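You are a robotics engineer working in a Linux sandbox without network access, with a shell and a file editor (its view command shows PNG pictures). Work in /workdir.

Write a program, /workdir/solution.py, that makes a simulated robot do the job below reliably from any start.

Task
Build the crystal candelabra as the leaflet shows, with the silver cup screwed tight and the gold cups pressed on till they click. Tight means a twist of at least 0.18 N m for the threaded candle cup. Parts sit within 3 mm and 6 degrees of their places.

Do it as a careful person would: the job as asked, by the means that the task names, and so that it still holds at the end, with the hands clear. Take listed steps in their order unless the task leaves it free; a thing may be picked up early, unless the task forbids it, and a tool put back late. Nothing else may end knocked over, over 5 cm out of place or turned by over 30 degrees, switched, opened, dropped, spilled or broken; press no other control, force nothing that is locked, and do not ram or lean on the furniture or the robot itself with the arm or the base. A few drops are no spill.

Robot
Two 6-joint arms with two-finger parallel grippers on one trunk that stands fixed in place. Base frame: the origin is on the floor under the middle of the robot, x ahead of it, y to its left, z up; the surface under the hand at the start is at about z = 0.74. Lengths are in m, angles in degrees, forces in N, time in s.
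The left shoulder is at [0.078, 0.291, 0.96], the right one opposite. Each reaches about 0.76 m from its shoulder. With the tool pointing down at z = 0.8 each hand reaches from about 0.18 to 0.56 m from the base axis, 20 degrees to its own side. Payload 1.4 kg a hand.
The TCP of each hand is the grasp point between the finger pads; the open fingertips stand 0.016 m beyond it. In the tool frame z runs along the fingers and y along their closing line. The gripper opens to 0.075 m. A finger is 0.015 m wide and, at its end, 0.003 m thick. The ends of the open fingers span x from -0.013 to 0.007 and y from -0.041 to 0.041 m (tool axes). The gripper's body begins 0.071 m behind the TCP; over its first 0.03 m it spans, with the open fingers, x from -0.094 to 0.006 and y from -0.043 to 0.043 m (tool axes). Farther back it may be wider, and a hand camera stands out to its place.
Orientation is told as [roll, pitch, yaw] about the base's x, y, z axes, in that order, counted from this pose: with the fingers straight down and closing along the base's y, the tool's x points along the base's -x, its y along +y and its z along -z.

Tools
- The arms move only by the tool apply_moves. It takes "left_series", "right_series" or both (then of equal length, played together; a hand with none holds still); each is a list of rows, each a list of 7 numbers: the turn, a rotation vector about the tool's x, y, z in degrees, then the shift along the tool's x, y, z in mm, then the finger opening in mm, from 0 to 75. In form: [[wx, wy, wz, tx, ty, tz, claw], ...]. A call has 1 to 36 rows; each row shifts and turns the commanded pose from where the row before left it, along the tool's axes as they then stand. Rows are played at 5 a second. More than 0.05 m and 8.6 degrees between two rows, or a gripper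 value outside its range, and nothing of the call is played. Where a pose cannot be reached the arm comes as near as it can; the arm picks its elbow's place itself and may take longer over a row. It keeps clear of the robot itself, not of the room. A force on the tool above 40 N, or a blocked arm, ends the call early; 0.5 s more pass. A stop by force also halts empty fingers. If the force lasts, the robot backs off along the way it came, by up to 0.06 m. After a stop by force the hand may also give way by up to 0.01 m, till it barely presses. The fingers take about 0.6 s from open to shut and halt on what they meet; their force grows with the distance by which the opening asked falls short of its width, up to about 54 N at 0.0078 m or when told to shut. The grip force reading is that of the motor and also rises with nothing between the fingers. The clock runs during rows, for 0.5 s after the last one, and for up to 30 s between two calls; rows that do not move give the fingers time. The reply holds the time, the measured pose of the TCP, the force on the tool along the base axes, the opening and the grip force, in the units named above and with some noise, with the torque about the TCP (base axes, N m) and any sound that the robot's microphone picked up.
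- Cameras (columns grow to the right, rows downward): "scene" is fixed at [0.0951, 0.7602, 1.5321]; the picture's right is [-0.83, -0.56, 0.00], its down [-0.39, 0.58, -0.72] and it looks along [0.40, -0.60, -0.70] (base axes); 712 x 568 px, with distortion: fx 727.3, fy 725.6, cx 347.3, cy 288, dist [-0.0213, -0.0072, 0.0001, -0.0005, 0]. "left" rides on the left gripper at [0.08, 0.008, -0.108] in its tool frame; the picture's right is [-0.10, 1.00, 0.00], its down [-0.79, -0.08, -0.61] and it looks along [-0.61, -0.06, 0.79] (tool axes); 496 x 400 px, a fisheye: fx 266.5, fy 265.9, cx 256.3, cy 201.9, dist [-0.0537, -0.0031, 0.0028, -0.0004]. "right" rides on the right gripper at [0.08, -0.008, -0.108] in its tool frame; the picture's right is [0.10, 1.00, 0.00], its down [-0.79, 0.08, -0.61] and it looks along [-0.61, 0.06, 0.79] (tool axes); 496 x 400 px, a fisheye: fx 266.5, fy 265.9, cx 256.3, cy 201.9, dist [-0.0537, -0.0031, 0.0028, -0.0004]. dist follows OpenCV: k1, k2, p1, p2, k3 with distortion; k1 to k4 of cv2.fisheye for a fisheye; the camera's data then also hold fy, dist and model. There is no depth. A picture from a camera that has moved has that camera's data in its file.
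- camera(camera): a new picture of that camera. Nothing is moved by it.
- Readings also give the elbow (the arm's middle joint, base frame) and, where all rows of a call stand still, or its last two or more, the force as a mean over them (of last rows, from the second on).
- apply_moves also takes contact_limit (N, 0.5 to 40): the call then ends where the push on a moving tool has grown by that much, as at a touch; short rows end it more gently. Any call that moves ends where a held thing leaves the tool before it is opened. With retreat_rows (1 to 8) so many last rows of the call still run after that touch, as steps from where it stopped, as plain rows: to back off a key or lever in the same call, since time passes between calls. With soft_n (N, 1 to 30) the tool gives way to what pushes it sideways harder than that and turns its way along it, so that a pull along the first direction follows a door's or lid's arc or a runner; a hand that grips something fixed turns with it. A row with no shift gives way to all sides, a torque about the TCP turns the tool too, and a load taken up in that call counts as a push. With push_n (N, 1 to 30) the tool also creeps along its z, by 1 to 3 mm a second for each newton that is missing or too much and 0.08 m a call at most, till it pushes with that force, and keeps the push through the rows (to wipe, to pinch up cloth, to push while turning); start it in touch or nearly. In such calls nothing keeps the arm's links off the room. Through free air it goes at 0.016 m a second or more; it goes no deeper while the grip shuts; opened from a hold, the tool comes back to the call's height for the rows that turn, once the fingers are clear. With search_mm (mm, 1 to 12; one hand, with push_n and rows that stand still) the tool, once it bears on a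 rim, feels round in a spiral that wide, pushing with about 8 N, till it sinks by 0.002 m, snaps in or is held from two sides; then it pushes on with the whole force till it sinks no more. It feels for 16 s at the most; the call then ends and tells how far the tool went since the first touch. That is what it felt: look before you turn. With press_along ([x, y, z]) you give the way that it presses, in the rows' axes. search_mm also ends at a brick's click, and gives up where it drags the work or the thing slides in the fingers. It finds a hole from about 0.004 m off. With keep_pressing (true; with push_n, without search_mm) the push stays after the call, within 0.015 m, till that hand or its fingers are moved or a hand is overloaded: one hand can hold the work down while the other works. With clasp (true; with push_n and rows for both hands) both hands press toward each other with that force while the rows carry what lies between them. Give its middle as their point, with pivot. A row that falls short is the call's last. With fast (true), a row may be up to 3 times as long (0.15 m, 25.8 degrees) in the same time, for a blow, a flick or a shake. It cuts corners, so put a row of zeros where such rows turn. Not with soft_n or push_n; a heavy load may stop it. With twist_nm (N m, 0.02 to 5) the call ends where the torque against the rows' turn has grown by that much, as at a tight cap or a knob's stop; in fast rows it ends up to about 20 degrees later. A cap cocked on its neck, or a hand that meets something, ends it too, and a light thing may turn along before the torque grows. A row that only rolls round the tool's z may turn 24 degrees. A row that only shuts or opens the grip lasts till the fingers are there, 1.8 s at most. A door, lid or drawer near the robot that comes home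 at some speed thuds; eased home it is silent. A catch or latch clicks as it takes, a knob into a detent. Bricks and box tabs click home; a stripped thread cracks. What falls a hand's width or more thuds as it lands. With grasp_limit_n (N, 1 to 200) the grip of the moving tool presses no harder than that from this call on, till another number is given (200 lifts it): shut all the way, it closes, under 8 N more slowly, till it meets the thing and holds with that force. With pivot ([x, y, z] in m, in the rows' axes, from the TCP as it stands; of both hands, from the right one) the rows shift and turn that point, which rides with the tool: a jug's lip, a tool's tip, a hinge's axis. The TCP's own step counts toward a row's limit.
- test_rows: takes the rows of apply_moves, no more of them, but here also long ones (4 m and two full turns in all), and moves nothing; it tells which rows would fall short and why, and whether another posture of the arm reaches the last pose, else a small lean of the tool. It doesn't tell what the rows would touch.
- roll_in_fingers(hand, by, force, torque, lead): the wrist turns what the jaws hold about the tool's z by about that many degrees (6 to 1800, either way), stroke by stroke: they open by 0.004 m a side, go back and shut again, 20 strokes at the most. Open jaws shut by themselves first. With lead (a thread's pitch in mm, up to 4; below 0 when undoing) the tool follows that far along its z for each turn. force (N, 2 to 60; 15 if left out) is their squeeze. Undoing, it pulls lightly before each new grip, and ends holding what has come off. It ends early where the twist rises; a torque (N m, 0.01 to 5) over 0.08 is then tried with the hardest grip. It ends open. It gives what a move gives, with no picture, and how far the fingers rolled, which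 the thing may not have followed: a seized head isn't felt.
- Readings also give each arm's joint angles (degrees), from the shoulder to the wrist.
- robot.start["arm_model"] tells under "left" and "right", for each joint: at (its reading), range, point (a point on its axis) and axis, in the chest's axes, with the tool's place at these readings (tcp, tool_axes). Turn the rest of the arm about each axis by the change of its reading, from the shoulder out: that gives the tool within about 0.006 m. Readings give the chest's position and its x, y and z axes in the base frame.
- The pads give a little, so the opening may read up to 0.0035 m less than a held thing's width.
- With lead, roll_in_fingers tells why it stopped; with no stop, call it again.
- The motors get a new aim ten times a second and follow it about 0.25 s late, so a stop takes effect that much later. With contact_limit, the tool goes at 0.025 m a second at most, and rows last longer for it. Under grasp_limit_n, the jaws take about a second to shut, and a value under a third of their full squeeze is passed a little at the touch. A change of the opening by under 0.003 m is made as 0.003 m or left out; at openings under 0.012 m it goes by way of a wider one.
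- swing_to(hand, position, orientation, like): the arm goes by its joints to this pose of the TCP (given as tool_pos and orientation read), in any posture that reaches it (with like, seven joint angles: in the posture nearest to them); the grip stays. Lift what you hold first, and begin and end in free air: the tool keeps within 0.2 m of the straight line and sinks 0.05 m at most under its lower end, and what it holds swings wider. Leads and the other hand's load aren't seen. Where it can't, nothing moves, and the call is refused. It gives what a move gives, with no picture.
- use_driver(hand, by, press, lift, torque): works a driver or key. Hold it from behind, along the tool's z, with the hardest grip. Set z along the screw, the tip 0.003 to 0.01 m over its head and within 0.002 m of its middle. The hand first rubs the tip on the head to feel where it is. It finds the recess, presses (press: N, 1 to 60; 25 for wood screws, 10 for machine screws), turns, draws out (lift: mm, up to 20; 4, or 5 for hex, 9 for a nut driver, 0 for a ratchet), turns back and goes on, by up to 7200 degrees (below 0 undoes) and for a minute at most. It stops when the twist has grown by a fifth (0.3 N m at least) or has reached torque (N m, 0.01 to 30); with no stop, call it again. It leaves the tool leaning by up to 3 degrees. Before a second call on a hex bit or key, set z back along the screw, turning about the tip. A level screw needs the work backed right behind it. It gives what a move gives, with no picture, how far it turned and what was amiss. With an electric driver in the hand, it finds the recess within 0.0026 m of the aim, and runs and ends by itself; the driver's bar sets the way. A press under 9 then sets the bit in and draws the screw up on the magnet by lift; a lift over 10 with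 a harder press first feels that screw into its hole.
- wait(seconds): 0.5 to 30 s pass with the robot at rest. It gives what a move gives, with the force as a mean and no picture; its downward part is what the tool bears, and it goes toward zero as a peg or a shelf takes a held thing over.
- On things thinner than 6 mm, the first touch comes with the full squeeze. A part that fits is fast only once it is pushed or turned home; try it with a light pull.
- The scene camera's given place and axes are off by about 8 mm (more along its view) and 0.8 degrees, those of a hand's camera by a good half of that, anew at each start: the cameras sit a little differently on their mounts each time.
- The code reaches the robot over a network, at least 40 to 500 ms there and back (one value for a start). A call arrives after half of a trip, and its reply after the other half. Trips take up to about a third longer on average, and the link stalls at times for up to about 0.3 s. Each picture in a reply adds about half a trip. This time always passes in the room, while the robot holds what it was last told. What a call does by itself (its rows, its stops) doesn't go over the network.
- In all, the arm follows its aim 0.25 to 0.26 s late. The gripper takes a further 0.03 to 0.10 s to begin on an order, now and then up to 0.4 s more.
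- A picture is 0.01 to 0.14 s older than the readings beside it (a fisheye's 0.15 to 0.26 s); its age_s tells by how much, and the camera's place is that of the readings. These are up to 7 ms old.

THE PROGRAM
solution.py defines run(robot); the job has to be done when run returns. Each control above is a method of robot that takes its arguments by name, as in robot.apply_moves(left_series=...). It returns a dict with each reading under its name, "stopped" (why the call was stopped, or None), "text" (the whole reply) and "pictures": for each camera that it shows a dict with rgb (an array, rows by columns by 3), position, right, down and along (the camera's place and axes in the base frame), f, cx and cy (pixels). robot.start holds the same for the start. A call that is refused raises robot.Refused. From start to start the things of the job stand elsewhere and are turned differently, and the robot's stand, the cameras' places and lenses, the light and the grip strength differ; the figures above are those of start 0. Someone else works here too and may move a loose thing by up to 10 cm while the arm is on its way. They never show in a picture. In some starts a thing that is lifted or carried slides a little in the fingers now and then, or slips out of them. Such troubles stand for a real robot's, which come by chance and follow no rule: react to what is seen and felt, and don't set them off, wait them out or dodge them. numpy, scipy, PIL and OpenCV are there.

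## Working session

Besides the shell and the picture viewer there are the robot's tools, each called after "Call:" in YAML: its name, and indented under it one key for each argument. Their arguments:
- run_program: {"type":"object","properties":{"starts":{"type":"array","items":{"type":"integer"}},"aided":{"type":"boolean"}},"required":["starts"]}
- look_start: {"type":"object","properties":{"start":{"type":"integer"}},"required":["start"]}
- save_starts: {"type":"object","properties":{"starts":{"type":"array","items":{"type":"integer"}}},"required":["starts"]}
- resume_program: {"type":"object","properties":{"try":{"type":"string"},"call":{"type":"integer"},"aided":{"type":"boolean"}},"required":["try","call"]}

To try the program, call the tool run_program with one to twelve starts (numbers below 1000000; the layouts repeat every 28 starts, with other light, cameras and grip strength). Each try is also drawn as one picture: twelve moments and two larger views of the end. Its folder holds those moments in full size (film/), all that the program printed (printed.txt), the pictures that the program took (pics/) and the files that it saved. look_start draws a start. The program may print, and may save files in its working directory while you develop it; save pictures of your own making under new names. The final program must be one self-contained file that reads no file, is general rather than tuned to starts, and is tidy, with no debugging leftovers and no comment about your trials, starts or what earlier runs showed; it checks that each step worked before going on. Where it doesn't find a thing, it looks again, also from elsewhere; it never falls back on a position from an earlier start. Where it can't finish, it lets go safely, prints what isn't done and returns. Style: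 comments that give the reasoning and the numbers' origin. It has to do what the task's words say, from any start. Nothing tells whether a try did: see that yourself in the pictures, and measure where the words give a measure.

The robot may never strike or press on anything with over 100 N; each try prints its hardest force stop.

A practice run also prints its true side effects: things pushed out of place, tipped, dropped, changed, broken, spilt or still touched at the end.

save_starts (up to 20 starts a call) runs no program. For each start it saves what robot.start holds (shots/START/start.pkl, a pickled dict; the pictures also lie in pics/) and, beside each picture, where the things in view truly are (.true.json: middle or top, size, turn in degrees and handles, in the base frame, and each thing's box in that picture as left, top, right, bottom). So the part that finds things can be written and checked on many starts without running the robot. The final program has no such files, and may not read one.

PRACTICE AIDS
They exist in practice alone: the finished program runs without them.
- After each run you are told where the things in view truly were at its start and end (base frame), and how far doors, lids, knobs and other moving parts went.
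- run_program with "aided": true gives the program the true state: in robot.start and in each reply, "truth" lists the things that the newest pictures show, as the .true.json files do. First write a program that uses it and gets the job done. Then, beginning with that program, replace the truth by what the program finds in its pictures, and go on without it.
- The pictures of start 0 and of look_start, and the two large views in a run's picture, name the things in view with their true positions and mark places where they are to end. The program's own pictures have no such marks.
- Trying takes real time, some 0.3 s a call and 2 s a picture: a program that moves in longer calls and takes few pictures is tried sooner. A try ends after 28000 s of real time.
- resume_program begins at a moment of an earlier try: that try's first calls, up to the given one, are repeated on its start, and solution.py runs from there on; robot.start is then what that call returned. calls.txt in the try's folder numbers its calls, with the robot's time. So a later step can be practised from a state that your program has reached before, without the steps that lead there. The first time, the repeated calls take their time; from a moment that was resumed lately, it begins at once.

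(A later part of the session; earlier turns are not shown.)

```bash
cd /workdir; cat src/47_chart.py src/70_survey.py
```

```text
# ======================================================================================
# Finding things on the table
# ======================================================================================

OBLONG = (CROSS_ARM, EMPTY_BLOCK, CANDLE_BLOCK)
# The colours of things, the main one first, as `tints` gives them (red over green, green over blue).
GOLD, DULL_GOLD, WOOD, GREY = (0.26, 0.77), (0.16, 0.45), (0.31, 0.4), (0, 0)
COLOURS = {FOOT: [GOLD], CROSS_ARM: [GOLD, DULL_GOLD], RING: [DULL_GOLD, GOLD], GOLD_CUP: [DULL_GOLD, GOLD],
           EMPTY_BLOCK: [WOOD], CANDLE_BLOCK: [WOOD], DISH: [GREY], LARGE_BALL: [GREY], SILVER_CUP: [(0.12, 0.03)],
           SMALL_BALL: [(0.44, -0.12)], DROP: [(0.28, -0.44), (0.12, -0.2), GOLD, DULL_GOLD], CANDLE: [(0.3, -0.05)]}


def grid(*axes):
    return np.stack(np.meshgrid(*axes, indexing="ij"), -1)


def disc(radius):
    return cv2.getStructuringElement(cv2.MORPH_ELLIPSE, (2 * radius + 1, 2 * radius + 1))


def tints(picture):
    """Per pixel: brightness, red over green, green over blue (logarithms) and edge strength, less those of the mat."""
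    mix = np.array([[1 / 3, 1 / 3, 1 / 3], [1, -1, 0], [0, 1, -1]], np.float32)
    logs = np.log(cv2.GaussianBlur(picture.rgb.astype(np.float32), (0, 0), 0.7) + 8) @ mix.T
    slope = np.sqrt(sum((cv2.Scharr(logs, cv2.CV_32F, *d) ** 2).sum(2) for d in ((1, 0), (0, 1)))) / 32
    values = np.dstack([logs, cv2.GaussianBlur(slope, (0, 0), 1.5)])
    # Most of what lies in the arms' reach is bare mat.
    pixels = picture.project(grid(np.arange(0.25, 0.65, 0.01), np.arange(-0.55, 0.55, 0.01), [TABLE]))
    shown = sample(picture.free, pixels, cv2.INTER_NEAREST) > 0
    return values - np.median(sample(values, pixels[shown]) if shown.sum() > 50 else values[picture.free > 0], 0)


def oddness(values):
    """How little such tints look like the mat or a shadow on it: from 1 on, something is there."""
    return np.maximum.reduce([values[..., 3] / 0.035, norm(values[..., 1:3]) / 0.2, values[..., 0] / 0.6])


def resting(shape, tilt, yaw):
    """The pose in which a shape rests on the table with its middle over the origin."""
    R = about(2, yaw) @ about(1, tilt)
    return Pose(R, np.r_[-(R @ shape.middle)[:2], TABLE - (shape.hull @ R[2]).min()])


class Chart:
    """The table from above, as most of the pictures that look past the known bodies agree on it.

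    Each cell holds the tints there and the slant of the lines of sight (x and y per height).
    """

    CELL, LEVEL = 2 * MM, TABLE + 8 * MM
    CELLS = grid(np.arange(0.14, 0.86, CELL), np.arange(-0.7, 0.7, CELL), [LEVEL])[:, :, 0]

    def __init__(self, pictures, known):
        self.pictures = pictures
        layers = np.full((len(pictures),) + self.CELLS.shape[:2] + (6,), np.nan, np.float16)
        for layer, picture in zip(layers, pictures):
            way = picture.camera.p - self.CELLS
            steep = norm(way[..., :2]) < 1.4 * way[..., 2]
            pixels = picture.project(self.CELLS[steep])
            shown = sample(picture.blank(picture.free.copy(), known + picture.others), pixels, cv2.INTER_NEAREST)
            values = np.c_[sample(tints(picture), pixels), way[steep][:, :2] / way[steep][:, 2:]]
            layer[steep] = np.where(shown[:, None], values, np.nan)
        layers.sort(0)
        middle = np.maximum(np.isfinite(layers[..., 0]).sum(0) - 1, 0) // 2
        self.values = np.nan_to_num(np.take_along_axis(layers, middle[None, :, :, None], 0)[0].astype(np.float32))

    def footprint(self, body):
        """The cells under a body that stands over the origin, on a square round it."""
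        half = int(body.shape.radius / self.CELL) + 7
        mask = np.zeros((2 * half + 1, 2 * half + 1), np.uint8)
        for solid in body.shape.solids:
            dots = (body.pose @ solid.creases[0])[:, 1::-1] / self.CELL + half
            cv2.fillConvexPoly(mask, cv2.convexHull((dots * 4).astype(np.int32)), 1, shift=2)
        return mask

    def erase(self, body):
        near = norm(self.CELLS - body.middle) < body.shape.radius + 12 * MM
        near[near] = body.distance(self.CELLS[near]) < 12 * MM
        self.values[near, :4] = 0

    def seeds(self, shape, tilt, count):
        """The likeliest places of a shape that rests with this tilt: how likely, and the poses worth trying there."""
        odd = np.clip(oddness(self.values), 0, 1)
        alike = np.exp(-0.5 * (norm(self.values[:, :, None, 1:3] - COLOURS[shape]) / 0.13) ** 2) * odd[..., None]
        # Its main colour has to be near, and it is no piece of something much wider than itself.
        evidence = np.minimum(alike.max(2), cv2.dilate(alike[..., 0], disc(11)))
        if shape not in OBLONG and shape is not FOOT:
            evidence *= 1 - cv2.dilate(cv2.erode((odd > 0.6).astype(np.uint8), disc(19)), disc(21))
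        yaws = np.arange(0, 180, 5) if shape in OBLONG else np.arange(0, 360, 20) if tilt % 180 else [0]
        bodies, maps = [Body(shape, resting(shape, tilt * DEG, yaw * DEG)) for yaw in yaws], []
        for inside in map(self.footprint, bodies):
            beside = cv2.dilate(inside, disc(6)) - cv2.dilate(inside, disc(3))
            maps.append(cv2.filter2D(evidence, -1, inside / inside.sum() - 0.8 * beside / beside.sum()))
        maps, seeds = np.array(maps), []
        # What stands higher than the chart's level shows too far from the cameras.
        places = self.CELLS[..., :2] + self.values[..., 4:] * (min(bodies[0].middle[2], TABLE + 30 * MM) - self.LEVEL)
        best = maps.max(0) * (np.hypot(places[..., 0] - 0.06, np.abs(places[..., 1]) - 0.3) < 0.79)  # about in reach
        while len(seeds) < count and best.max() > 0.12:
            apart = norm(self.CELLS - self.CELLS[np.unravel_index(best.argmax(), best.shape)])
            near, at = maps[:, apart < 9 * MM], places[apart < 9 * MM]
            good = np.nonzero(near.max(1) >= (1 if shape in OBLONG else 0.75) * near.max())[0]
            seeds.append((best.max(), [bodies[k].pose.shifted(np.r_[at[near[k].argmax()], 0]) for k in good]))
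            best[apart < max(28 * MM, 0.6 * shape.radius)] = 0
        return seeds

    def clutter(self):
        """Surface dots of whatever else stands on the mat, as high as no two pictures show the mat behind it."""
        odd = cv2.morphologyEx((oddness(self.values) > 1).astype(np.uint8), cv2.MORPH_OPEN, disc(3))
        odd = ndimage.binary_fill_holes(odd & (self.CELLS[..., 0] > 0.27))[::4, ::4]  # the mat's front edge is nearer
        heights = np.arange(2, 320, 8) * MM
        points = (self.CELLS[::4, ::4] * [1, 1, 0])[:, :, None] + UP * (TABLE + heights[:, None])
        through = np.zeros((odd.sum(), len(heights)))
        for picture in self.pictures:
            bare = picture.blank(picture.free & (oddness(tints(picture)) < 0.6), picture.others)
            below = points[odd][..., 2] < picture.camera.p[2] - 0.03
            through += below * sample(cv2.erode(bare, disc(1)), picture.project(points[odd]), cv2.INTER_NEAREST)
        solid = np.zeros(points.shape[:3], bool)
        solid[odd] = np.logical_and.accumulate(through < 2, 1)
        return points[solid & ~ndimage.binary_erosion(solid, border_value=1)]


def best_views(body, pictures, others, count):
    """The pictures that show most of a body."""
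    dots = body.dots()[::max(1, len(body.shape.dots) // 24)]
    worth = []
    for picture in pictures:
        shown = dots[sample(picture.free, picture.project(dots), cv2.INTER_NEAREST) > 0]
        if len(shown):
            shown = shown[~hidden(shown + UP * 8 * MM, picture.camera.p, others + picture.others)]
        worth.append(len(shown) / norm(picture.camera.p - body.middle) ** 2)
    return [pictures[k] for k in np.argsort(worth)[::-1][:count] if worth[k] > 0]


def on_table(body, shift, spin, rise=0.0):
    """A guess for a body that may have been shifted and turned on the table."""
    upright = body.shape not in OBLONG and abs(body.pose.axis[2]) > 0.99
    return Guess([body], freedom([shift, shift, rise], 0, 0 if upright else spin))


def try_poses(shape, poses, pictures, others, rise=0.0):
    """Fit a shape from the most promising of these poses; returns the best guess, with its score."""
    views = best_views(Body(shape, poses[0]), pictures, others, 8)
    shift, spin = (9 * MM, 3 * DEG) if shape in OBLONG else (5 * MM, 7 * DEG)
    guesses = [on_table(Body(shape, pose), shift, spin, max(rise - 1.5 * MM, 0)) for pose in poses]
    if len(guesses) > 5:
        guesses = sorted(guesses, key=lambda guess: -search(guess, views[:5], others, 400, 1.5))[:5]
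    for k, rough in enumerate(guesses):
        search(rough, views, others, 600, 1.5)
        guesses[k] = on_table(rough.bodies[0], 2 * MM, spin / 2, rise)
        search(guesses[k], views, others, 600)
        fit([guesses[k]], views, others)
    return max(guesses, key=lambda guess: guess.score)

# Postures of the left arm (degrees; the right one mirrors them) from which its camera covers its half
# of the table. They were picked to tell as much as can be about the arm's errors, with the hand above
# z = 0.95 (the rod ends at 0.91) and short of the leaflet.
SURVEY = np.array([(-9, -10, 25, 68, 3, -22), (-34, 19, -6, 78, 33, -92), (-30, 33, -30, 72, 14, -106),
                   (8, 49, -48, 67, -1, -110), (-25, 5, 16, 79, -25, -101), (-40, 5, 25, 10, 15, -60),
                   (29, 28, -20, 77, 3, -39), (-4, 22, -10, 78, 0, -26), (-19, 18, -7, 62, 3, 20),
                   (-27, 30, -25, 77, -1, 37), (-45, 12, 5, 30, -5, 10), (-7, 17, 4, 78, 24, 65), (2, 27, -20, 78, 0, 60),
                   (-29, 51, -52, 48, -2, 110), (1, 42, -38, 56, -1, 110),
                   (33, 28, -22, 70, -23, 89), (37, 7, 10, 65, -36, 77), (41, -33, 41, 59, -23, 46),
                   (30, -15, 45, 10, -45, 50)]) * DEG


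# What is to be found, large things first, and the tilts (degrees) in which each can rest, the usual one first.
LARGE = {FOOT: 1, CROSS_ARM: 1, EMPTY_BLOCK: 1, CANDLE_BLOCK: 1}
SMALL = {SMALL_BALL: 1, LARGE_BALL: 2, DISH: 3, DROP: 4, RING: 1, GOLD_CUP: 2, SILVER_CUP: 1}
RESTS = {FOOT: (0,), CROSS_ARM: (0,), EMPTY_BLOCK: (0,), CANDLE_BLOCK: (0,), DISH: (0, 180), SMALL_BALL: (0, 81, 47),
         LARGE_BALL: (0, 75, 43), DROP: (84.5,), RING: (0, 90), GOLD_CUP: (90, 0, 180), SILVER_CUP: (90, 0, 180),
         CANDLE: (90, 0)}
# A fit that is right scores 0.3 to 0.8, one to the wrong thing seldom over 0.2.
SURE, LIKELY = 0.25, 0.2


class Surveyor(Fitter):
    def look_round(self):
        pictures = []
        for arm in self.arms.values():
            self.park(arm.other)
            arm.claw = 75 * MM
            for posture in SURVEY * np.where([1, 0, 0, 0, 1, 1], SIDE[arm.hand], 1):
                self.travel(arm, posture)
                pictures.append(self.picture(arm))
        self.park(arm)
        return pictures

    def first_look(self):
        # Until the table has been seen, anything may stand on it as high as the rod, or as the leaflet at the back.
        across = np.arange(-0.75, 0.75, 0.015)
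        self.clutter = np.r_[grid(np.arange(0.2, 0.71, 0.015), across, [0.915]).reshape(-1, 3),
                             grid([0.70], across, np.arange(0.93, 1.1, 0.015)).reshape(-1, 3)]
        return self.look_round()

    def count(self, shape):
        return sum(part.shape is shape for part in self.parts)

    def find(self, chart, shape, count, tilts, least, rise=0.0):
        """Add up to `count` things of a shape that the chart shows; returns the places that were in doubt."""
        seeds = sorted((seed for tilt in tilts for seed in chart.seeds(shape, tilt, count + 3)), key=lambda s: -s[0])
        guesses = []
        for strength, poses in seeds:
            if sum(guess.score > SURE for guess in guesses) < count * len(tilts) + (shape in OBLONG) and strength > 0.5 * seeds[0][0]:
                guess = try_poses(shape, poses, chart.pictures, self.parts, rise)
                if all(norm(guess.centre - known.centre) > 5 * MM or len(tilts) > 1 for known in guesses):
                    guesses.append(guess)
                    guess.strength = strength
        print(shape.name, [f"{g.score:.2f}/{g.strength:.2f}" for g in guesses])
        doubts = []
        for guess in sorted(guesses, key=lambda guess: -guess.score - 0.3 * guess.strength):
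            body = guess.bodies[0]
            if all(part.distance(body.dots()).min() > -2.5 * MM for part in self.parts):
                if count and guess.score > least:
                    self.parts.append(Part(shape, body.pose))
                    chart.erase(body)
                    count -= 1
                else:
                    doubts.append(body.middle)
        return doubts

    def level(self, pictures):
        """Turn and lift the arms' frame so that the things found stand on a level table at its stated height."""
        parts = [part for part in self.parts if part.shape is not CANDLE]
        places, heights = np.array([part.middle for part in parts]), np.array([height(part) for part in parts])
        middle = places.mean(0)
        slopes = np.c_[places[:, 1] - middle[1], middle[0] - places[:, 0], np.ones(len(parts))]
        *tilt, lift = np.linalg.solve(slopes.T @ slopes + np.diag([0.003, 0.003, 0]), -slopes.T @ heights)
        move = Pose(np.eye(3), np.zeros(3)).turned(turn(np.r_[tilt, 0]), middle).shifted(UP * lift)
        for arm in self.arms.values():
            base = move @ arm.model.base
            arm.model.set(np.r_[arm.model.errors[:18], rotvec(base.R), base.p - arm.model.stated.p])
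        for picture in pictures:
            picture.camera, picture.tool = move @ picture.camera, move @ picture.tool
            picture.others = [Body(body.shape, move @ body.pose) for body in picture.others]
        for part in self.parts:
            part.pose = part.pose.shifted(move @ part.middle - part.middle)

    def take_stock(self, pictures):
        """Find the whole kit, and what else is in the way."""
        for counts, rise in ((LARGE, 4 * MM), (SMALL, 1.5 * MM)):
            chart = Chart(pictures, self.parts)
            for least in (SURE, LIKELY):
                for shape, count in counts.items():
                    if missing := count - self.count(shape):
                        self.find(chart, shape, missing, RESTS[shape][:1], least, rise)
            self.level(pictures)
            for block in [part for part in self.parts if part.shape is CANDLE_BLOCK and not self.count(CANDLE)]:
                self.parts += [Part(CANDLE, block.pose @ Pose(np.eye(3), hole * MM)) for hole in CANDLE_HOLES]
        for part in self.parts:
            part.pose = part.pose.shifted(UP * (5 * MM * (part.shape is CANDLE) - height(part)))
            others = self.others(part)
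            guess = on_table(part, 1.5 * MM, 2 * DEG)
            fit([guess], best_views(part, pictures, others, 8), others)
            part.score = guess.score
        chart = Chart(pictures, self.parts)
        for part in self.parts:
            chart.erase(part)
        self.clutter = chart.clutter()
```

```bash
cd /workdir; cat src/50_motion.py src/55_grips.py
```

```text
# ======================================================================================
# Keeping clear of things, and moving an arm
# ======================================================================================

class Obstacles:
    """Surface dots to keep clear of, sorted into cells so that most can be ruled out at once."""

    def __init__(self, dots):
        dots = np.concatenate([[(0, 0, -1.0)], *dots])
        cells, index, self.counts = np.unique(np.floor(dots / (16 * MM)) @ [1, 1e3, 1e6],
                                              return_inverse=True, return_counts=True)
        self.dots, self.firsts = dots[np.argsort(index)], np.cumsum(self.counts) - self.counts
        low, high = np.minimum.reduceat(self.dots, self.firsts), np.maximum.reduceat(self.dots, self.firsts)
        self.centres, self.radii = (low + high) / 2, norm(high - low) / 2

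    def gap(self, body, within):
        """The body's distance from the dots at each of its poses, told only up to `within`."""
        poses = body.pose[...]
        gaps = np.full(len(poses.p), within)
        pose, cell = np.nonzero(cdist(poses @ body.shape.middle, self.centres) < self.radii + body.shape.radius + within)
        rough = body.shape.distance(poses[pose].local(self.centres[cell]))
        np.minimum.at(gaps, pose, rough + self.radii[cell])
        near = (rough - self.radii[cell] < gaps[pose]) & (gaps[pose] > 0)
        pose, cell = pose[near], cell[near]
        counts = self.counts[cell]
        dot = np.repeat(self.firsts[cell] - np.cumsum(counts) + counts, counts) + np.arange(counts.sum())
        pose = np.repeat(pose, counts)
        np.minimum.at(gaps, pose, body.shape.distance(poses[pose].local(self.dots[dot])))
        return gaps


def height(body):
    """How far the body's lowest point is above the table."""
    return body.pose.p[..., 2] + (body.pose.R[..., 2, :] @ body.shape.hull.T).min(-1) - TABLE


def off_trunk(body):
    """How far a body is from where the controller would hold it off the robot itself.

    Postures that it refuses come within about 0.025 m of a bench (x up to 0.153, z up to 0.855) or of
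    the arms' stands on it (0.054 m round each first axis, z up to 1.005).
    """
    x, y, z = np.moveaxis(body.pose.p[..., None, :] + body.shape.corners @ body.pose.R.swapaxes(-1, -2), -1, 0)
    stand = np.hypot(np.maximum(np.hypot(x - 0.06, np.abs(y) - 0.3) - 0.054, 0), np.maximum(z - 1.005, 0))
    return np.minimum(np.hypot(np.maximum(x - 0.153, 0), np.maximum(z - 0.855, 0)), stand).min(-1) - 0.022


def ways_out(tool):
    """Directions in which an open hand may leave what stands between its fingers."""
    level = unit(tool.axis * [1, 1, 0] - 0.01 * tool.R[:, 0])
    return unit(np.array([-tool.axis, UP - tool.axis, UP, -level, 0.3 * UP - level]))


def joint_line(a, b, step):
    """Postures from a (left out) to b, so that no part of the arm moves much more than a step between two."""
    count = max(1, math.ceil(norm((b - a) * JOINT_LEVERS) / step))
    return a + (b - a) * (np.arange(1, count + 1) / count)[:, None]


JOINT_LEVERS = np.array([0.5, 0.5, 0.45, 0.25, 0.2, 0.14])  # about how far the hand is from each axis


class Arm:
    """One arm in true coordinates, with the part that it holds."""

    def __init__(self, rig, hand):
        self.rig, self.hand, self.model = rig, hand, ArmModel(hand)
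        self.aim, self.claw = self.read, 75 * MM
        self.held = self.grip = self.way = None  # the part, its pose in the tool frame, and the kind of grip
        self.load = NO_LOAD  # what the command makes up for

    @property
    def other(self):
        return self.rig.arms[OTHER[self.hand]]

    def reading(self, name):
        return np.asarray(self.rig.reading[f"{self.hand}_{name}"], float)

    @property
    def read(self):
        roll, pitch, yaw = self.reading("orientation") * DEG
        return Pose(about(2, yaw) @ about(1, pitch) @ about(0, roll) @ np.diag([-1.0, 1, -1]), self.reading("tool_pos"))

    @property
    def q(self):
        read = inverse(self.model.stated, self.read)
        return self.model.true_joints(read, self.model.torque(read, self.load))

    @property
    def tool(self):
        return forward(self.model.base, self.q)

    @property
    def gap(self):
        return float(self.reading("finger_gap"))

    def joints(self, tool):
        return inverse(self.model.base, tool)

    def bodies(self, q=None, gap=None):
        """Fingers, palm, camera and links, now or at the given postures."""
        q = self.q if q is None else q
        origins, axes = link_frames(self.model.base, q)
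        links = [Body(shape, Pose(axes[..., k, :, :], origins[..., k, :])) for k, shape in LINK_SHAPES.items()]
        return gripper(self.hand, forward(self.model.base, q), self.gap if gap is None else gap) + links

    def clearance(self, q, obstacles, gap=None, cargo=None, within=0.03, table=True):
        """For each posture, how far the arm and its cargo (a body in the tool frame) are from table and obstacles."""
        bodies = self.bodies(q, gap)
        if cargo:
            bodies.append(Body(cargo.shape, forward(self.model.base, q) @ cargo.pose))
        clear = np.minimum.reduce([height(body) for body in bodies if table] + [np.full(len(q), within)]
                                  + [off_trunk(body) for body in bodies[:4] + bodies[6:]])
        for body in bodies:
            live = np.nonzero(clear > 0)[0]
            clear[live] = np.minimum(clear[live], obstacles.gap(Body(body.shape, body.pose[live]), within))
        return clear

    @property
    def cargo(self):
        return self.held and Body(self.held.shape, self.grip)

    def route(self, goal, obstacles, margin=18 * MM):
        """A free way to a posture: straight if it can be, else over a roadmap whose legs are checked on demand."""
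        ends = np.array([self.q, goal])
        room = self.clearance(ends, obstacles, cargo=self.cargo)
        room -= 0.3 * np.abs(room)

        def free(q):
            # Near an end that is itself close to something, the margin is only built up gradually.
            need = (room + cdist(q * JOINT_LEVERS, ends * JOINT_LEVERS) ** 2 / 1.5).min(1)
            return self.clearance(q, obstacles, cargo=self.cargo, within=margin) >= np.minimum(need, margin)

        nodes, random = ends, np.random.default_rng(0)
        blocked, known = {}, set()
        for spread in (0, 0.15, 0.3, 0.6):
            if spread:
                more = ends[0] + (ends[1] - ends[0]) * random.uniform(-0.1, 1.1, (150, 1)).clip(0, 1)
                more += random.normal(0, spread, more.shape) - np.array([0, 1, 0.5, -1, 0, 0]) * spread
                # The way out of a tight place is mostly straight back or up.
                for tool in (forward(self.model.base, end) for end in ends if len(nodes) == 2):
                    out = ways_out(tool)[:, None] * np.array([0.03, 0.06, 0.11])[:, None]
                    more = np.r_[self.joints(tool.shifted(np.r_[out.reshape(-1, 3), out[:, 2] + 0.1 * UP])), more]
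                more = more[self.model.slack(more) > 1 * DEG]
                nodes = np.r_[nodes, more[free(more)][:80]]
            cost, hands = cdist(nodes * JOINT_LEVERS, nodes * JOINT_LEVERS) + 0.05, forward(self.model.base, nodes).p
            legs, news = hands - hands[:, None], list(blocked.items())
            for _ in range(80):
                # Legs that take the hand past a place where another leg was blocked are tried later.
                for (i, k), place in news:
                    share = np.clip((legs * (place - hands)[:, None]).sum(2) / (norm(legs) ** 2 + 1e-9), 0, 1)
                    cost += 0.08 * np.exp(-(norm((hands - place)[:, None] + share[..., None] * legs) / 0.04) ** 2)
                    cost[i, k] = cost[k, i] = np.inf
                before, path = dijkstra(cost, indices=1, return_predecessors=True)[1], [0]
                if before[0] < 0:
                    break
                while path[-1] != 1:
                    path.append(before[path[-1]])
                for leg in zip(path, path[1:]):
                    if leg not in known:
                        line = joint_line(nodes[leg[0]], nodes[leg[1]], 12 * MM)
                        if len(hits := line[~free(line)]):
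                            news = [(leg, forward(self.model.base, hits[len(hits) // 2]).p)]
                            blocked.update(news)
                            break
                    known.add(leg)
                else:
                    return nodes[path]
        if margin > 10 * MM:
            return self.route(goal, obstacles, 7 * MM)
        raise Trouble(f"no free way for the {self.hand} arm")

    def rows(self, aims):
        """Rows that take the commanded pose through these poses."""
        rows = []
        for aim in aims:
            move = np.r_[rotvec(self.aim.R.T @ aim.R) / DEG, self.aim.local(aim.p) / MM]
            rows.append([*move.tolist(), float(np.clip(self.claw / MM, 0, 75))])
            self.aim = aim
        return rows

    def play(self, aims, **options):
        """Command these poses in turn; returns why the move was stopped, if it was."""
        for first in range(0, len(aims), 36):
            stopped = self.rig.call("apply_moves", **{f"{self.hand}_series": self.rows(aims[first:first + 36])}, **options)
            if not stopped and "out of reach" in self.rig.reading["text"]:
                stopped = "held back by its reach"
            if stopped:
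                self.aim = self.command(self.q, self.load)
                return stopped
        return None

    def command(self, q, load):
        """What to ask of the soft joints so that they come to rest at q under this load."""
        lead = load_torque(self.model.base, q, load) / STIFFNESS
        return forward(self.model.stated, self.model.read_joints(q, load) - lead)

    @property
    def lag(self):
        """How far the tool trails its command for other reasons than its load: friction, or a touch."""
        return self.aim.minus(self.command(self.q, self.load))

    def follow(self, nodes):
        """Travel through these postures, at some two thirds of what a row may do."""
        # The commanded pose is only known by adding up rows; on average it has no lag.
        self.aim = self.aim.plus(-0.3 * self.lag)
        legs = [joint_line(a, b, 2 * MM) for a, b in zip(nodes, nodes[1:])]
        corners = np.cumsum([len(leg) for leg in legs]) - 1
        dense, aims, last = self.command(np.concatenate(legs), self.load), [], self.aim
        for k in range(corners[-1] + 1):
            move = dense[k].minus(last)
            if k in corners or norm(move[:3]) > 7 * DEG or norm(move[3:]) > 35 * MM:
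                aims.append(last := dense[k])
        if stopped := self.play(aims + [last]):
            raise Trouble(f"the {self.hand} arm was {stopped}")

    def glide(self, goal, step=10 * MM, load=None, **options):
        """Move the tool straight to a pose, keeping its present lag; a new load is taken up first."""
        start, lag, load = self.tool, self.lag, self.load if load is None else load
        move, aims = goal.minus(start), []
        ramp = int(norm(load[:3] - self.load[:3]) / 3)
        for k in range(ramp):
            force = self.load[:3] + (load[:3] - self.load[:3]) * (k + 1) / (ramp + 1)
            aims.append(self.command(self.q, np.r_[force, load[3:]]).plus(lag))
        count = max(1, math.ceil(norm(move[3:]) / step), math.ceil(norm(move[:3]) / (5 * DEG)))
        q = self.joints(start.plus(move * (np.arange(1, count + 1) / count)[:, None]))
        if self.model.slack(q).min() < -1 * DEG:
            raise Trouble(f"out of reach of the {self.hand} arm")
        line, self.load = self.command(q, load).plus(lag), load
        return self.play(aims + [line[k] for k in [*range(count), count - 1]], **options)

    def settle(self, goal, within=1 * MM, tries=3):
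        """Work off what friction has left of a move."""
        for _ in range(tries):
            if norm(goal.p - self.tool.p) < within:
                break
            self.glide(goal)

    def weight(self, share=1.0):
        """The load of the part in the fingers."""
        weight, middle = WEIGHTS[self.held.shape]
        return np.r_[-UP * weight * share, self.grip @ (UP * middle * MM)]

    def set_claw(self, opening, **options):
        self.claw = opening
        return self.play([self.aim], **options)


# ======================================================================================
# Choosing grips
# ======================================================================================

SPINS = Pose(about(2, np.arange(36) * 10 * DEG), np.zeros((36, 3)))
# Spots on the pad (x, z in the tool frame, mm) that may bear on a part, and what each costs: the
# nearer to the fingertips, the less pad there is round it.
PAD_SPOTS = (((-2, 1), 0.0), ((0, 6), 0.1), ((1, 9.5), 0.3), ((3, 11.5), 0.6), ((3, 13), 1.2))
# Where each part can be gripped: place (mm), width there (mm), heading of the fingers' plane.
HOLDS = {
    FOOT: [((0, 0, 138), 7, 0)], LARGE_BALL: [((0, 0, 17), 41, 0)], SMALL_BALL: [((0, 0, 15), 35, 0)],
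    RING: [((0, 0, 8), 27.5, 0)], DISH: [((0, 0, 8.5), 53.6, 0)], CANDLE: [((0, 0, 66), 20.4, 0)],
    DROP: [((0, 0, 52.5), 16, 0), ((0, 0, 27), 8.4, 0)],
    GOLD_CUP: [((0, 0, 25), 29, 0), ((0, 0, 4), 18, 0)], SILVER_CUP: [((0, 0, 31), 29, 0), ((0, 0, 7), 18, 0)],
    CROSS_ARM: [((0, -32, 8), 11, 90), ((0, -32, 8), 11, -90), ((-32, 0, 8), 11, 0), ((-32, 0, 8), 11, 180)]}


class Grip:
    """A way to hold a part: the tool's pose in the part's frame.

    The pitch is 0 with the fingers pointing down the part's axis, and grows as they lean forward.
    """

    def __init__(self, shape, hold, pitch, spot, cost):
        place, width, heading = HOLDS[shape][hold]
        self.shape, self.hold, self.pitch, self.cost, self.width = shape, hold, pitch, cost, width * MM
        self.spot = np.array([spot[0], 0, spot[1]]) * MM
        R = attitude(heading * DEG, pitch)
        self.tool = Pose(R, np.array(place) * MM - R @ self.spot)

    def fits(self):
        """Whether the fingers close on the intended place and the part stays off the palm."""
        dots = self.shape.dots
        bodies = gripper("left", self.tool, self.width + 2 * MM)
        return (min(b.distance(dots).min() for b in bodies[:2]) > 0
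                and min(b.distance(dots).min() for b in bodies[2:]) > 4 * MM)


@functools.cache
def grips_of(shape):
    return [Grip(shape, hold, pitch * DEG, spot, cost) for hold in range(len(HOLDS[shape]))
            for pitch in range(-180, 180, 6) for spot, cost in PAD_SPOTS]


def spins_of(shape):
    return SPINS[::18] if shape is CROSS_ARM else SPINS


def strain(arm, q):
    """A cost for postures near a joint's stop or with the elbow nearly straight; inf when out of reach."""
    slack = np.minimum(arm.model.slack(q), np.nan_to_num(q[..., 2] + 70 * DEG))
    return np.where(slack > 2 * DEG, np.maximum(1 - slack / (14 * DEG), 0) ** 2 * 1.5, np.inf)


def crowding(clear, least=1.5 * MM):
    """A cost for passing close to things."""
    return np.where(clear > least, np.maximum(1 - clear / (9 * MM), 0) ** 2 * 2, np.inf)
```

```bash
cd /workdir; cat src/60_rig.py
```

```text
# ======================================================================================
# The robot with what it knows of the table, and its skills
# ======================================================================================

class Part(Body):
    """A part of the kit."""

    def __init__(self, shape, pose):
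        super().__init__(shape, pose)
        self.built, self.host = False, None  # whether it is in its place, and on which part

    def __str__(self):
        return self.shape.name


class Rig:
    def __init__(self, robot):
        self.robot, self.reading = robot, robot.start
        self.arms = {hand: Arm(self, hand) for hand in HANDS}
        self.parts, self.clutter, self.heard = [], np.zeros((0, 3)), ""

    def call(self, control, **arguments):
        self.reading = getattr(self.robot, control)(**arguments)
        self.heard += str(self.reading.get("heard", ""))
        for arm in self.arms.values():
            if arm.held:
                arm.held.pose = arm.tool @ arm.grip
        return self.reading["stopped"]

    def picture(self, arm):
        data = self.robot.camera(camera=arm.hand)["pictures"][arm.hand]
        return Picture(data, arm.model, arm.gap, arm.other.bodies(), arm.load)

    def others(self, *parts):
        return [part for part in self.parts if part not in parts]

    def family(self, part):
        """The part with all that sits on it."""
        return [part] + [member for child in self.parts if child.host is part for member in self.family(child)]

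    def obstacles(self, arm=None, but=()):
        """What stands on the table and, for a given arm, the other arm too."""
        bodies = self.others(*but, *[a.held for a in self.arms.values()])
        if arm:
            bodies += arm.other.bodies() + [part for part in [arm.other.held] if part and part not in but]
        return Obstacles([self.clutter] + [body.dots() for body in bodies])

    def park(self, arm):
        side = SIDE[arm.hand]
        rest = arm.joints(Pose(attitude(10 * DEG * side, 25 * DEG), [0.33, 0.38 * side, 1.03]))
        if np.abs(arm.q - rest).max() > 3 * DEG:
            arm.follow(arm.route(rest, self.obstacles(arm)))

    def travel(self, arm, q):
        """Take an arm to a posture; the other one steps aside if it is in the way."""
        obstacles = self.obstacles(arm)
        near = Obstacles([body.dots() for body in arm.other.bodies()])
        if not arm.other.held and min(near.gap(b, 0.03).min() for b in arm.bodies(joint_line(arm.q, q, 0.03))) < 0.02:
            self.park(arm.other)
            obstacles = self.obstacles(arm)
        arm.follow(arm.route(q, obstacles))

    # ---- taking things -----------------------------------------------------------------

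    def grip_costs(self, arm, grip, tools, obstacles, spare, ways, floor=1.5 * MM):
        """The cost of reaching each tool pose with the fingers open by `spare` more than the grip needs.

        `ways` are offsets (poses x ways x 3) from which the hand may come. Returns costs and the best offsets.
        """
        cost, best = strain(arm, arm.joints(tools)), ways[:, 0].copy()
        opening = min(grip.width + spare, 75 * MM)
        bodies = gripper(arm.hand, tools, opening)
        cost[np.minimum(height(bodies[0]), height(bodies[1])) < floor] = np.inf
        cost += crowding(height(bodies[3]) - 2 * MM) + crowding(height(bodies[2]))
        live = np.nonzero(np.isfinite(cost))[0]
        if len(live):
            cost[live] += crowding(arm.clearance(arm.joints(tools[live]), obstacles, opening, within=9 * MM, table=False))
            live = live[np.isfinite(cost[live])]
        if len(live):
            shifts = ways[live, :, None] * np.array([0.25, 0.6, 1])[:, None]
            q = arm.joints(Pose(tools.R[live, None, None], tools.p[live, None, None] + shifts))
            trip = strain(arm, q).max(2)
            ok = np.isfinite(trip)
            if ok.any():
                clear = arm.clearance(q[ok].reshape(-1, 6), obstacles, opening, within=9 * MM, table=False)
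                trip[ok] += crowding(clear).reshape(-1, 3).max(1)
            trip += 0.05 * np.arange(trip.shape[1])
            cost[live] += 0.5 * trip.min(1)
            best[live] = ways[live, trip.argmin(1)]
        return cost, best

    def way_to_take(self, arm, part, grip, obstacles):
        """The cheapest way for an arm to take a part with this grip: cost, tool pose, where it comes from."""
        tools = part.pose @ spins_of(part.shape) @ grip.tool
        ways = unit(np.stack([UP - tools.axis, 0 * tools.p + UP, -tools.axis], 1)) * 40 * MM
        cost, ways = self.grip_costs(arm, grip, tools, obstacles, SPARE, ways)
        # The fingers should close level, and the wrist be turned no further than need be.
        cost += 6 * np.abs(tools.R[:, 2, 1]) + 0.15 * np.nan_to_num(arm.joints(tools)[:, 4:] ** 2).sum(1)
        best = np.argmin(cost)
        return cost[best], tools[best], ways[best]

    def way_to_put(self, arm, grip, seats, obstacles, rise=30 * MM):
        """The cheapest of the part's end poses for this grip: cost and that pose."""
        tools = seats @ grip.tool
        cost, _ = self.grip_costs(arm, grip, tools, obstacles, 10 * MM, 0 * tools.p[:, None] + UP * rise)
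        cost += 0.4 * np.nan_to_num(arm.joints(tools)[:, 4:] ** 2).sum(1)
        best = np.argmin(cost)
        return cost[best], seats[best]

    def refit(self, part, pictures, shift, turn_=0.0):
        """Find a part that rests on the table again, near where it was."""
        guess = Guess([part], freedom([shift, shift, 0], 0, turn_))
        others = self.others(part)
        search(guess, pictures, others, 800, 1.5)
        fit([guess], pictures, others)
        return guess

    def take(self, arm, part, grip, force):
        _, tool, way = self.way_to_take(arm, part, grip, self.obstacles())
        arm.claw = min(grip.width + SPARE, 75 * MM)
        self.travel(arm, arm.joints(tool.shifted(way)))
        before = part.pose
        round_ = part.shape is not CROSS_ARM and part.pose.axis[2] > 0.9
        guess = self.refit(part, [self.picture(arm)], 3 * MM, 0 if round_ else 4 * DEG)
        tool = part.pose @ before.inv() @ tool
        arm.settle(tool.shifted(way * 0.5), 2 * MM, 1)
        arm.glide(tool)
        arm.settle(tool, 1.2 * MM)
        self.close_on(arm, part, grip, force)
        arm.glide(arm.tool.shifted(UP * 30 * MM), load=arm.weight())

    def close_on(self, arm, part, grip, force):
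        arm.set_claw(0, grasp_limit_n=force)
        if not -4 * MM < arm.gap - grip.width < 2.5 * MM:
            raise Trouble(f"the fingers closed to {arm.gap / MM:.1f} mm on the {part}")
        # The pads square the part up and centre it.
        held = arm.tool.inv() @ part.pose
        place = held @ (np.array(HOLDS[part.shape][grip.hold][0]) * MM)
        across = held.R @ grip.tool.R[:, 1] if part.shape is CROSS_ARM else unit(np.eye(3)[1] - held.axis * held.axis[1])
        across = across * np.sign(across[1])
        arm.held, arm.grip, arm.way = part, held.turned(swing(across, np.eye(3)[1]), place).shifted([0, -place[1], 0]), grip
        part.pose = arm.tool @ arm.grip

    def held_guess(self, arm, loose=1.0):
        """The part in the fingers can slide between the pads and swivel about the closing line."""
        tool = arm.tool
        sizes = np.r_[1 * DEG, 2 * DEG * loose, 1 * DEG, 1.5 * MM * loose, 0.7 * MM, 1.5 * MM * loose]
        return Guess([arm.held], np.kron(np.eye(2), tool.R) * sizes, tool @ arm.way.spot)

    def see_held(self, arm, pictures, loose=1.0):
        guess, others = self.held_guess(arm, loose), self.others(arm.held)
        search(guess, pictures, others)
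        fit([guess], pictures, others, play=0.3 if len(pictures) == 1 else 2)
        arm.grip = arm.tool.inv() @ arm.held.pose
        return guess

    def let_go(self, arm, spare=10 * MM):
        if norm(arm.load[:3]) > 1:
            arm.glide(arm.tool, load=arm.weight(0))
        part, arm.held = arm.held, None
        arm.set_claw(min(arm.gap + spare + 2 * MM, 75 * MM))
        return part

    def back_off(self, arm, far=35 * MM):
        """Draw the open hand out along whichever line leaves most room."""
        tool, obstacles = arm.tool, self.obstacles(arm)
        ways = ways_out(tool) * far
        q = arm.joints(tool.shifted(ways[:, None] * np.array([0.2, 0.45, 0.7, 1])[:, None]))
        reach = (arm.model.slack(q) > 1 * DEG).all(1)
        room = np.full(len(ways), -1.0)
        room[reach] = np.log(np.maximum(arm.clearance(q[reach].reshape(-1, 6), obstacles), 1e-4) / 1e-4).reshape(-1, 4).sum(1)
        arm.glide(tool.shifted(ways[np.argmax(room)]), load=NO_LOAD)

    # ---- looking -----------------------------------------------------------------------

    def viewpoint(self, arm, spot, merit, far=(0.14, 0.24), obstacles=None, hiding=(), spots=None):
        """A posture from which the arm's camera sees a spot; `merit` rates the directions toward the camera."""
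        random, count = np.random.default_rng(1), 6000
        out = unit(random.normal(size=(count, 3)))
        out[:, 2] = np.abs(out[:, 2]) * 1.15 - 0.15
        out, distance = unit(out), random.uniform(*far, count)
        # The spot is to lie in the half of the picture that the fingers leave free.
        tilt = about(0, random.uniform(8, 26, count) * DEG) @ about(1, random.uniform(-35, 35, count) * DEG)
        down = unit(np.cross(out, random.normal(size=(count, 3))))
        R = np.stack([np.cross(down, -out), down, -out], -1) @ tilt.swapaxes(1, 2)
        q = arm.joints(Pose(R, spot + out * distance[:, None]) @ arm.model.mount.inv())
        cost = strain(arm, q) - merit(out) + 6 * distance + 0.5 * np.nan_to_num(norm((q - arm.q) * JOINT_LEVERS))
        order = np.argsort(cost)[:np.isfinite(cost).sum()]
        obstacles, spots = obstacles or self.obstacles(arm), np.array([spot] if spots is None else spots)
        for some in np.array_split(order, max(1, len(order) // 25)):
            for k in some[arm.clearance(q[some], obstacles, cargo=arm.cargo) > 22 * MM]:
                if hidden(spots, spot + out[k] * distance[k], hiding).mean() < 0.3:
                    return q[k]
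        raise Trouble(f"the {arm.hand} camera has no view of the work")


SPARE = 16 * MM
```

```bash
cd /workdir; cat src/65_skills.py
```

```text
class Fitter(Rig):
    """Brings parts from the table to their seats."""

    def put_costs(self, arm, part, seats, pitch, holds):
        """The grips with which an arm can set a part at one of the seats, cheapest first."""
        obstacles, found = self.obstacles(but=[part]), []
        wish = {g: g.cost + 0.5 * ((g.pitch / DEG - pitch[0]) / pitch[1]) ** 2 for g in grips_of(part.shape) if g.hold in holds}
        for grip in sorted(wish, key=wish.get):
            if wish[grip] < 4 and grip.fits:
                cost, _ = self.way_to_put(arm, grip, seats, obstacles)
                if np.isfinite(cost):
                    found.append((cost + wish[grip], grip))
        return sorted(found, key=lambda f: f[0])

    def take_costs(self, arm, part):
        obstacles = self.obstacles()
        costs = {g: self.way_to_take(arm, part, g, obstacles)[0] + g.cost for g in grips_of(part.shape) if g.fits}
        return {g: cost for g, cost in costs.items() if np.isfinite(cost)}

    def meetings(self, giver, tool, width, puts):
        """Ways for the other hand to take a part over (all in the part's frame): cost, grip, tool pose, approach."""
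        hand = Obstacles([body.dots() for body in gripper(giver.hand, tool, width + 2 * MM)])
        found = []
        for cost, grip in puts[:24]:
            tools = spins_of(grip.shape) @ grip.tool
            path = Pose(tools.R[:, None], tools.p[:, None] - tools.axis[:, None] * np.array([0, 8, 18, 32])[:, None] * MM)
            path = Pose(path[...].R.reshape(-1, 3, 3), path.p.reshape(-1, 3))
            bodies = gripper(giver.other.hand, path, grip.width + 12 * MM)
            gaps = [hand.gap(body, 20 * MM).reshape(-1, 4).min(1) for body in bodies]
            room = np.minimum(np.minimum(*gaps[:2]), np.minimum(*gaps[2:]) - 10 * MM)
            costs = cost + crowding(room, 3 * MM) * 1.5
            found += [(c, grip, tools[k]) for k, c in enumerate(costs) if np.isfinite(c)]
        return sorted(found, key=lambda f: f[0])

    def plan(self, part, seats, pitch, holds=(0,)):
        """Which arm takes a part, with which grip, and whether it hands the part over."""
        takes = {arm: self.take_costs(arm, part) for arm in self.arms.values()}
        puts = {arm: self.put_costs(arm, part, seats, pitch, holds) for arm in self.arms.values()}
        plans = [(takes[arm][grip] + cost, arm, grip, None) for arm in takes for cost, grip in puts[arm] if grip in takes[arm]]
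        for arm in takes:
            for grip in sorted(takes[arm], key=takes[arm].get)[:14]:
                if puts[arm.other] and takes[arm][grip] + puts[arm.other][0][0] + HANDOVER < min([p[0] for p in plans] + [np.inf]):
                    for meeting in self.meetings(arm, grip.tool, grip.width, puts[arm.other])[:1]:
                        plans.append((takes[arm][grip] + meeting[0] + HANDOVER, arm, grip, puts[arm.other]))
        if not plans:
            raise Trouble(f"no hand can bring the {part} to its place")
        return min(plans, key=lambda p: p[0])

    def hand_over(self, giver, puts):
        taker, part, random = giver.other, giver.held, np.random.default_rng(2)
        meetings = self.meetings(giver, giver.grip.inv(), giver.gap, puts)[:60]
        if not meetings:
            raise Trouble(f"no room for a second hand on the {part}")
        # Try the part in many places and attitudes in front of the chest.
        count = 40000
        which = random.integers(len(meetings), size=count)
        taking = Pose(np.array([m[2].R for m in meetings]), np.array([m[2].p for m in meetings]))[which]
        place = random.uniform([0.3, -0.25, 0.84], [0.52, 0.25, 1.08], (count, 3))
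        R = attitude((-SIDE[taker.hand] * 50 + random.normal(0, 40, count)) * DEG, random.uniform(0, 120, count) * DEG,
                     random.uniform(-120, 120, count) * DEG)
        tools = Pose(R, place)
        qs = (taker.joints(tools), taker.joints(tools.shifted(-tools.axis * 32 * MM)),
              giver.joints(tools @ taking.inv() @ giver.grip.inv()))
        cost = (np.array([m[0] for m in meetings])[which] + strain(taker, qs[0]) + strain(taker, qs[1]) + strain(giver, qs[2])
                + 4 * place[:, 2] + 0.1 * np.nan_to_num(qs[0][:, 4:] ** 2 + qs[2][:, 4:] ** 2).sum(1)
                + 0.5 * np.nan_to_num(norm((qs[2] - giver.q) * JOINT_LEVERS)))
        for built in self.parts:
            cost += 0.2 * built.built * (norm(place[:, :2] - built.middle[:2]) < 0.09)
        obstacles = self.obstacles()
        order = np.argsort(cost)[:min(400, np.isfinite(cost).sum())]
        order = order[np.minimum(taker.clearance(qs[1][order], obstacles), giver.clearance(qs[2][order], obstacles)) > 25 * MM]
        for k in order:
            links = Obstacles([body.dots() for body in giver.bodies(qs[2][k])[4:]])
            if taker.clearance(np.array([qs[0][k], qs[1][k]]), links).min() > 20 * MM:
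                break
        else:
            raise Trouble(f"no place to hand the {part} over")
        _, grip, local = meetings[which[k]]
        self.travel(giver, qs[2][k])
        taker.claw = grip.width + 12 * MM
        tool = part.pose @ local
        self.travel(taker, taker.joints(tool.shifted(-tool.axis * 32 * MM)))
        self.see_held(giver, [self.picture(giver), self.picture(taker)])
        tool = part.pose @ local
        taker.glide(tool.shifted(-tool.axis * 16 * MM))
        taker.glide(tool)
        taker.settle(tool, 1.2 * MM)
        self.close_on(taker, part, grip, 20)
        giver.held = None
        giver.set_claw(giver.gap + 10 * MM)
        self.back_off(giver)
        taker.glide(taker.tool, load=taker.weight())
        self.see_held(taker, [self.picture(taker), self.picture(giver)])

    def watch(self, arm, spot):
        """Put the other hand where it sees the spot from the side, square to this hand's line of sight."""
        own = unit(((arm.tool @ arm.model.mount).p - spot) * [1, 1, 0])

        def merit(out):
            return -4 * (out @ own + 0.35) ** 2 - 6 * (out[:, 2] - 0.35) ** 2

        hiding = arm.bodies() + self.parts
        spots = spot + np.array([(x, y, 3) for x in (-9, 9) for y in (-9, 9)]) * MM
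        self.travel(arm.other, self.viewpoint(arm.other, spot, merit, hiding=hiding, spots=spots))

    def see_build(self, pictures):
        """Follow the work as a whole, which no single stray edge can lead astray."""
        foot = next(p for p in self.parts if p.shape is FOOT)
        whole = self.family(foot)
        others = self.others(*whole)
        search(Guess(whole, freedom(np.array([2, 2, 0.5]) * MM)), pictures, others)
        # The cross arm is loose on the rod until the silver cup clamps it.
        swinging = [self.family(p) for p in whole if p.shape is CROSS_ARM]
        guesses = [Guess([p for p in whole if p not in sum(swinging, [])], freedom(np.array([1, 1, 0.5]) * MM))]
        for bodies in swinging:
            guesses.append(Guess(bodies, freedom(0.4 * MM, 1 * DEG, 2.5 * DEG), bodies[0].pose.p))
            search(guesses[1], pictures, self.others(*bodies))
        fit(guesses, pictures, others, reach=3, play=2)
        return guesses

    def aim(self, arm, seat, host):
        """Look at the held part and its seat's mouth with both cameras; `host` is moved to where the mouth shows."""
        pictures, part = [self.picture(arm), self.picture(arm.other)], arm.held
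        if host is None:
            self.see_build(pictures)
            host = Body(seat.host.shape, seat.host.pose)
        held, mouth = self.held_guess(arm), Guess([host], freedom(0.7 * MM), host.pose @ seat.mouth, 35 * MM)
        others = self.others(part, seat.host)
        search(held, pictures, others + [host])
        search(mouth, pictures, others + [part], 150)
        fit([held, mouth], pictures, others, reach=3, play=2)
        arm.grip = arm.tool.inv() @ part.pose
        return host

    def upright_at(self, arm, place, up=UP):
        """The tool pose that holds the part upright with its lowest point at a place."""
        pose = arm.held.pose
        return Pose(swing(pose.axis, up) @ pose.R, place) @ arm.grip.inv()

    def line_up(self, arm, seat, host=None):
        """Bring the held part just above its seat's mouth; returns the host as the cameras see it there."""
        part, up = arm.held, seat.host.pose.axis
        host = self.aim(arm, seat, host)
        arm.glide(self.upright_at(arm, host.pose @ seat.mouth + up * 6 * MM, up))
        mouth = self.aim(arm, seat, host).pose @ seat.mouth
        # Always coming down, so that friction holds the joints back the same way as in the entry.
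        for rise in (4, 3, 2.5, 2):
            if norm((part.pose.p - mouth)[:2]) < seat.play:
                break
            arm.glide(self.upright_at(arm, mouth + up * rise * MM, up))
        return host

    def lower(self, arm, depth, step=4 * MM):
        """Move the held part straight down; returns how far it fell short."""
        before = arm.held.pose.p
        arm.glide(arm.tool.shifted(-UP * depth), step)
        return depth - (before - arm.held.pose.p)[2]

    def enter(self, arm, seat):
        """Start the held part on its seat. A blocked part shows as lag, since the soft wrist gives first."""
        part, host = arm.held, None
        for _ in range(4):
            host = self.line_up(arm, seat, host)
            mouth, lag = host.pose @ seat.mouth, arm.lag
            for depth in (3 * MM, min(8 * MM, seat.depth - 1.5 * MM)):
                self.lower(arm, part.pose.p[2] - mouth[2] + depth, 2.5 * MM)
                print("   entering", (part.pose.p - mouth) / MM, (arm.lag - lag)[3:] / MM)
                if mouth[2] - part.pose.p[2] < depth - 2.5 * MM or norm((part.pose.p - mouth)[:2]) > 3 * MM + seat.play:
                    break
            else:
                return host
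            arm.aim = arm.aim.plus(-arm.lag)
            arm.glide(self.upright_at(arm, mouth + UP * 14 * MM))
            host = None
        raise Trouble(f"the {part} does not go onto its place")

    def sink(self, arm, seat, host):
        """Take the part down as far as the hand has room to; it slides the rest."""
        part = arm.held
        depths = np.linspace(0, part.pose.p[2] - (host.pose @ seat.place)[2], 40)
        q = arm.joints(arm.tool.shifted(-UP * depths[:, None]))
        ok = arm.model.slack(q) > 1 * DEG
        ok[ok] = arm.clearance(q[ok], self.obstacles(arm), arm.gap + 6 * MM) > 2.5 * MM
        left = depths[max(0, np.argmin(np.r_[ok, False]) - 1)] - 1 * MM
        print("   room for", round(left / MM), "of", round(depths[-1] / MM))
        while left > 1 * MM:
            depth = min(left, 40 * MM)
            left -= depth
            if self.lower(arm, depth, 6 * MM) > 4 * MM:
                break
        print("   sunk", (part.pose.p - host.pose @ seat.place) / MM, arm.lag[3:] / MM)

    def leave(self, arm, seat):
        """Let go, and see whether the part has come to sit in its place."""
        part = self.let_go(arm)
        place = seat.host.pose @ seat.place
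        part.pose = Pose(swing(part.pose.axis, seat.host.pose.axis) @ part.pose.R, place)
        self.back_off(arm)
        pictures = [self.picture(arm), self.picture(arm.other)]
        guess = Guess([part], freedom(np.array([1, 1, 2.5]) * MM, 2 * DEG, 3 * DEG * (part.shape is CROSS_ARM)))
        self.see_build(pictures)
        search(guess, pictures, self.others(part))
        fit([guess], pictures, self.others(part), play=2)
        part.built, part.host = True, seat.host
        print("   SEATED", part, (part.pose.p - seat.host.pose @ seat.place) / MM, round(angle_between(part.pose.axis, UP) / DEG, 1))

    def press(self, arm):
        """Push a gold cup straight down its peg until it clicks.

        That takes some 10 N; at about 21 N the foot would tip over its rim.
        """
        arm.set_claw(0, grasp_limit_n=45)
        tool, lag = arm.tool, arm.lag * [1, 1, 1, 1, 1, 0]
        for push in (4, 7, 10, 12, 14, 16, 18, 19.5):
            if "snap" in self.heard:
                break
            tool = tool.shifted(UP * (arm.tool.p - tool.p)[2])
            arm.load = np.r_[UP * push, arm.grip.p]
            arm.play([arm.command(arm.joints(tool), arm.load).plus(lag)] * 3)
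            tell(arm, f"push {push}")
        arm.glide(arm.tool, load=NO_LOAD)

    def stroke_range(self, arm, cup):
        """The longest run of tool poses round the cup, clockwise from above, that an arm can pass through."""
        tools = Pose(about(2, np.arange(240, -240, -7.5) * DEG), cup.pose.p) @ FROM_ABOVE.tool
        q = arm.joints(tools)
        ok = (arm.model.slack(q) > 4 * DEG) & (arm.model.slack(arm.joints(tools.shifted(UP * 3 * MM))) > 3 * DEG)
        ok[ok] = arm.clearance(q[ok], self.obstacles(but=[cup]), 43 * MM) > 4 * MM
        runs, _ = ndimage.label(ok)
        return tools[np.nonzero(runs == 1 + np.argmax(np.bincount(runs, minlength=2)[1:]))[0]]

    def screw(self, cup):
        """Run the silver cup down its thread stroke by stroke, then tighten it."""
        arm, tools = max(((arm, self.stroke_range(arm, cup)) for arm in self.arms.values()), key=lambda c: len(c[1].p))
        count, top = len(tools.p), cup.pose.p[2]
        above = [arm.joints(tools.shifted(UP * 32 * MM)), arm.joints(tools.shifted(UP * 16 * MM))]
        at = np.argmin(strain(arm, above[0]) + strain(arm, above[1]) + 0.01 * np.arange(count))
        self.park(arm.other)
        arm.claw = 43 * MM
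        self.travel(arm, above[0][at])
        self.see_build([self.picture(arm)])
        tools, sunk = tools.shifted(cup.pose.p - (tools[0] @ FROM_ABOVE.tool.inv()).p), 0.0
        arm.glide(tools[at], 6 * MM)

        def stroke(to, down=0.0, **options):
            steps = np.linspace(at, to, abs(to - at) + 1).astype(int)
            line = tools[steps].shifted(-UP * np.linspace(sunk, sunk + down, len(steps))[:, None])
            line = arm.command(arm.joints(line), NO_LOAD)
            stopped = arm.play([line[k] for k in [*range(len(steps)), -1, -1]], **options)
            return stopped, int(np.argmin(norm(tools.R[:, :, 0] - arm.tool.R[:, 0])))

        for _ in range(24):
            _, at = stroke(0)
            arm.set_claw(0, grasp_limit_n=30)
            stopped, at = stroke(count - 1, THREAD * count * 7.5 / 360, twist_nm=0.12)
            sunk = min(sunk + THREAD * at * 7.5 / 360, 5 * MM)
            arm.set_claw(43 * MM)
            if stopped:
                break
        _, at = stroke(max(0, count // 2 - 6))
        arm.set_claw(0, grasp_limit_n=200)
        while at < count - 1:
            at += 1
            stroke(at)
            twist = arm.reading("ft_torque")[2]
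            tell(arm, f"twist {twist}")
            if twist > 0.33:
                break
        arm.aim = arm.aim.plus(-arm.lag)
        arm.set_claw(43 * MM)
        cup.pose = cup.pose.shifted(-UP * sunk)
        self.back_off(arm)


class Seat:
    """Where a part belongs on its host (mm, host's frame), and the height at which it first engages."""

    def __init__(self, host, place, top, play=0.6):
        self.host, self.place, self.play = host, np.array(place) * MM, play * MM
        self.mouth = np.r_[self.place[:2], top * MM]
        self.depth = self.mouth[2] - self.place[2]


HANDOVER = 1.5

THREAD = 1.25 * MM
FROM_ABOVE = Grip(SILVER_CUP, 0, 0.0, (-2, 2), 0.0)
```

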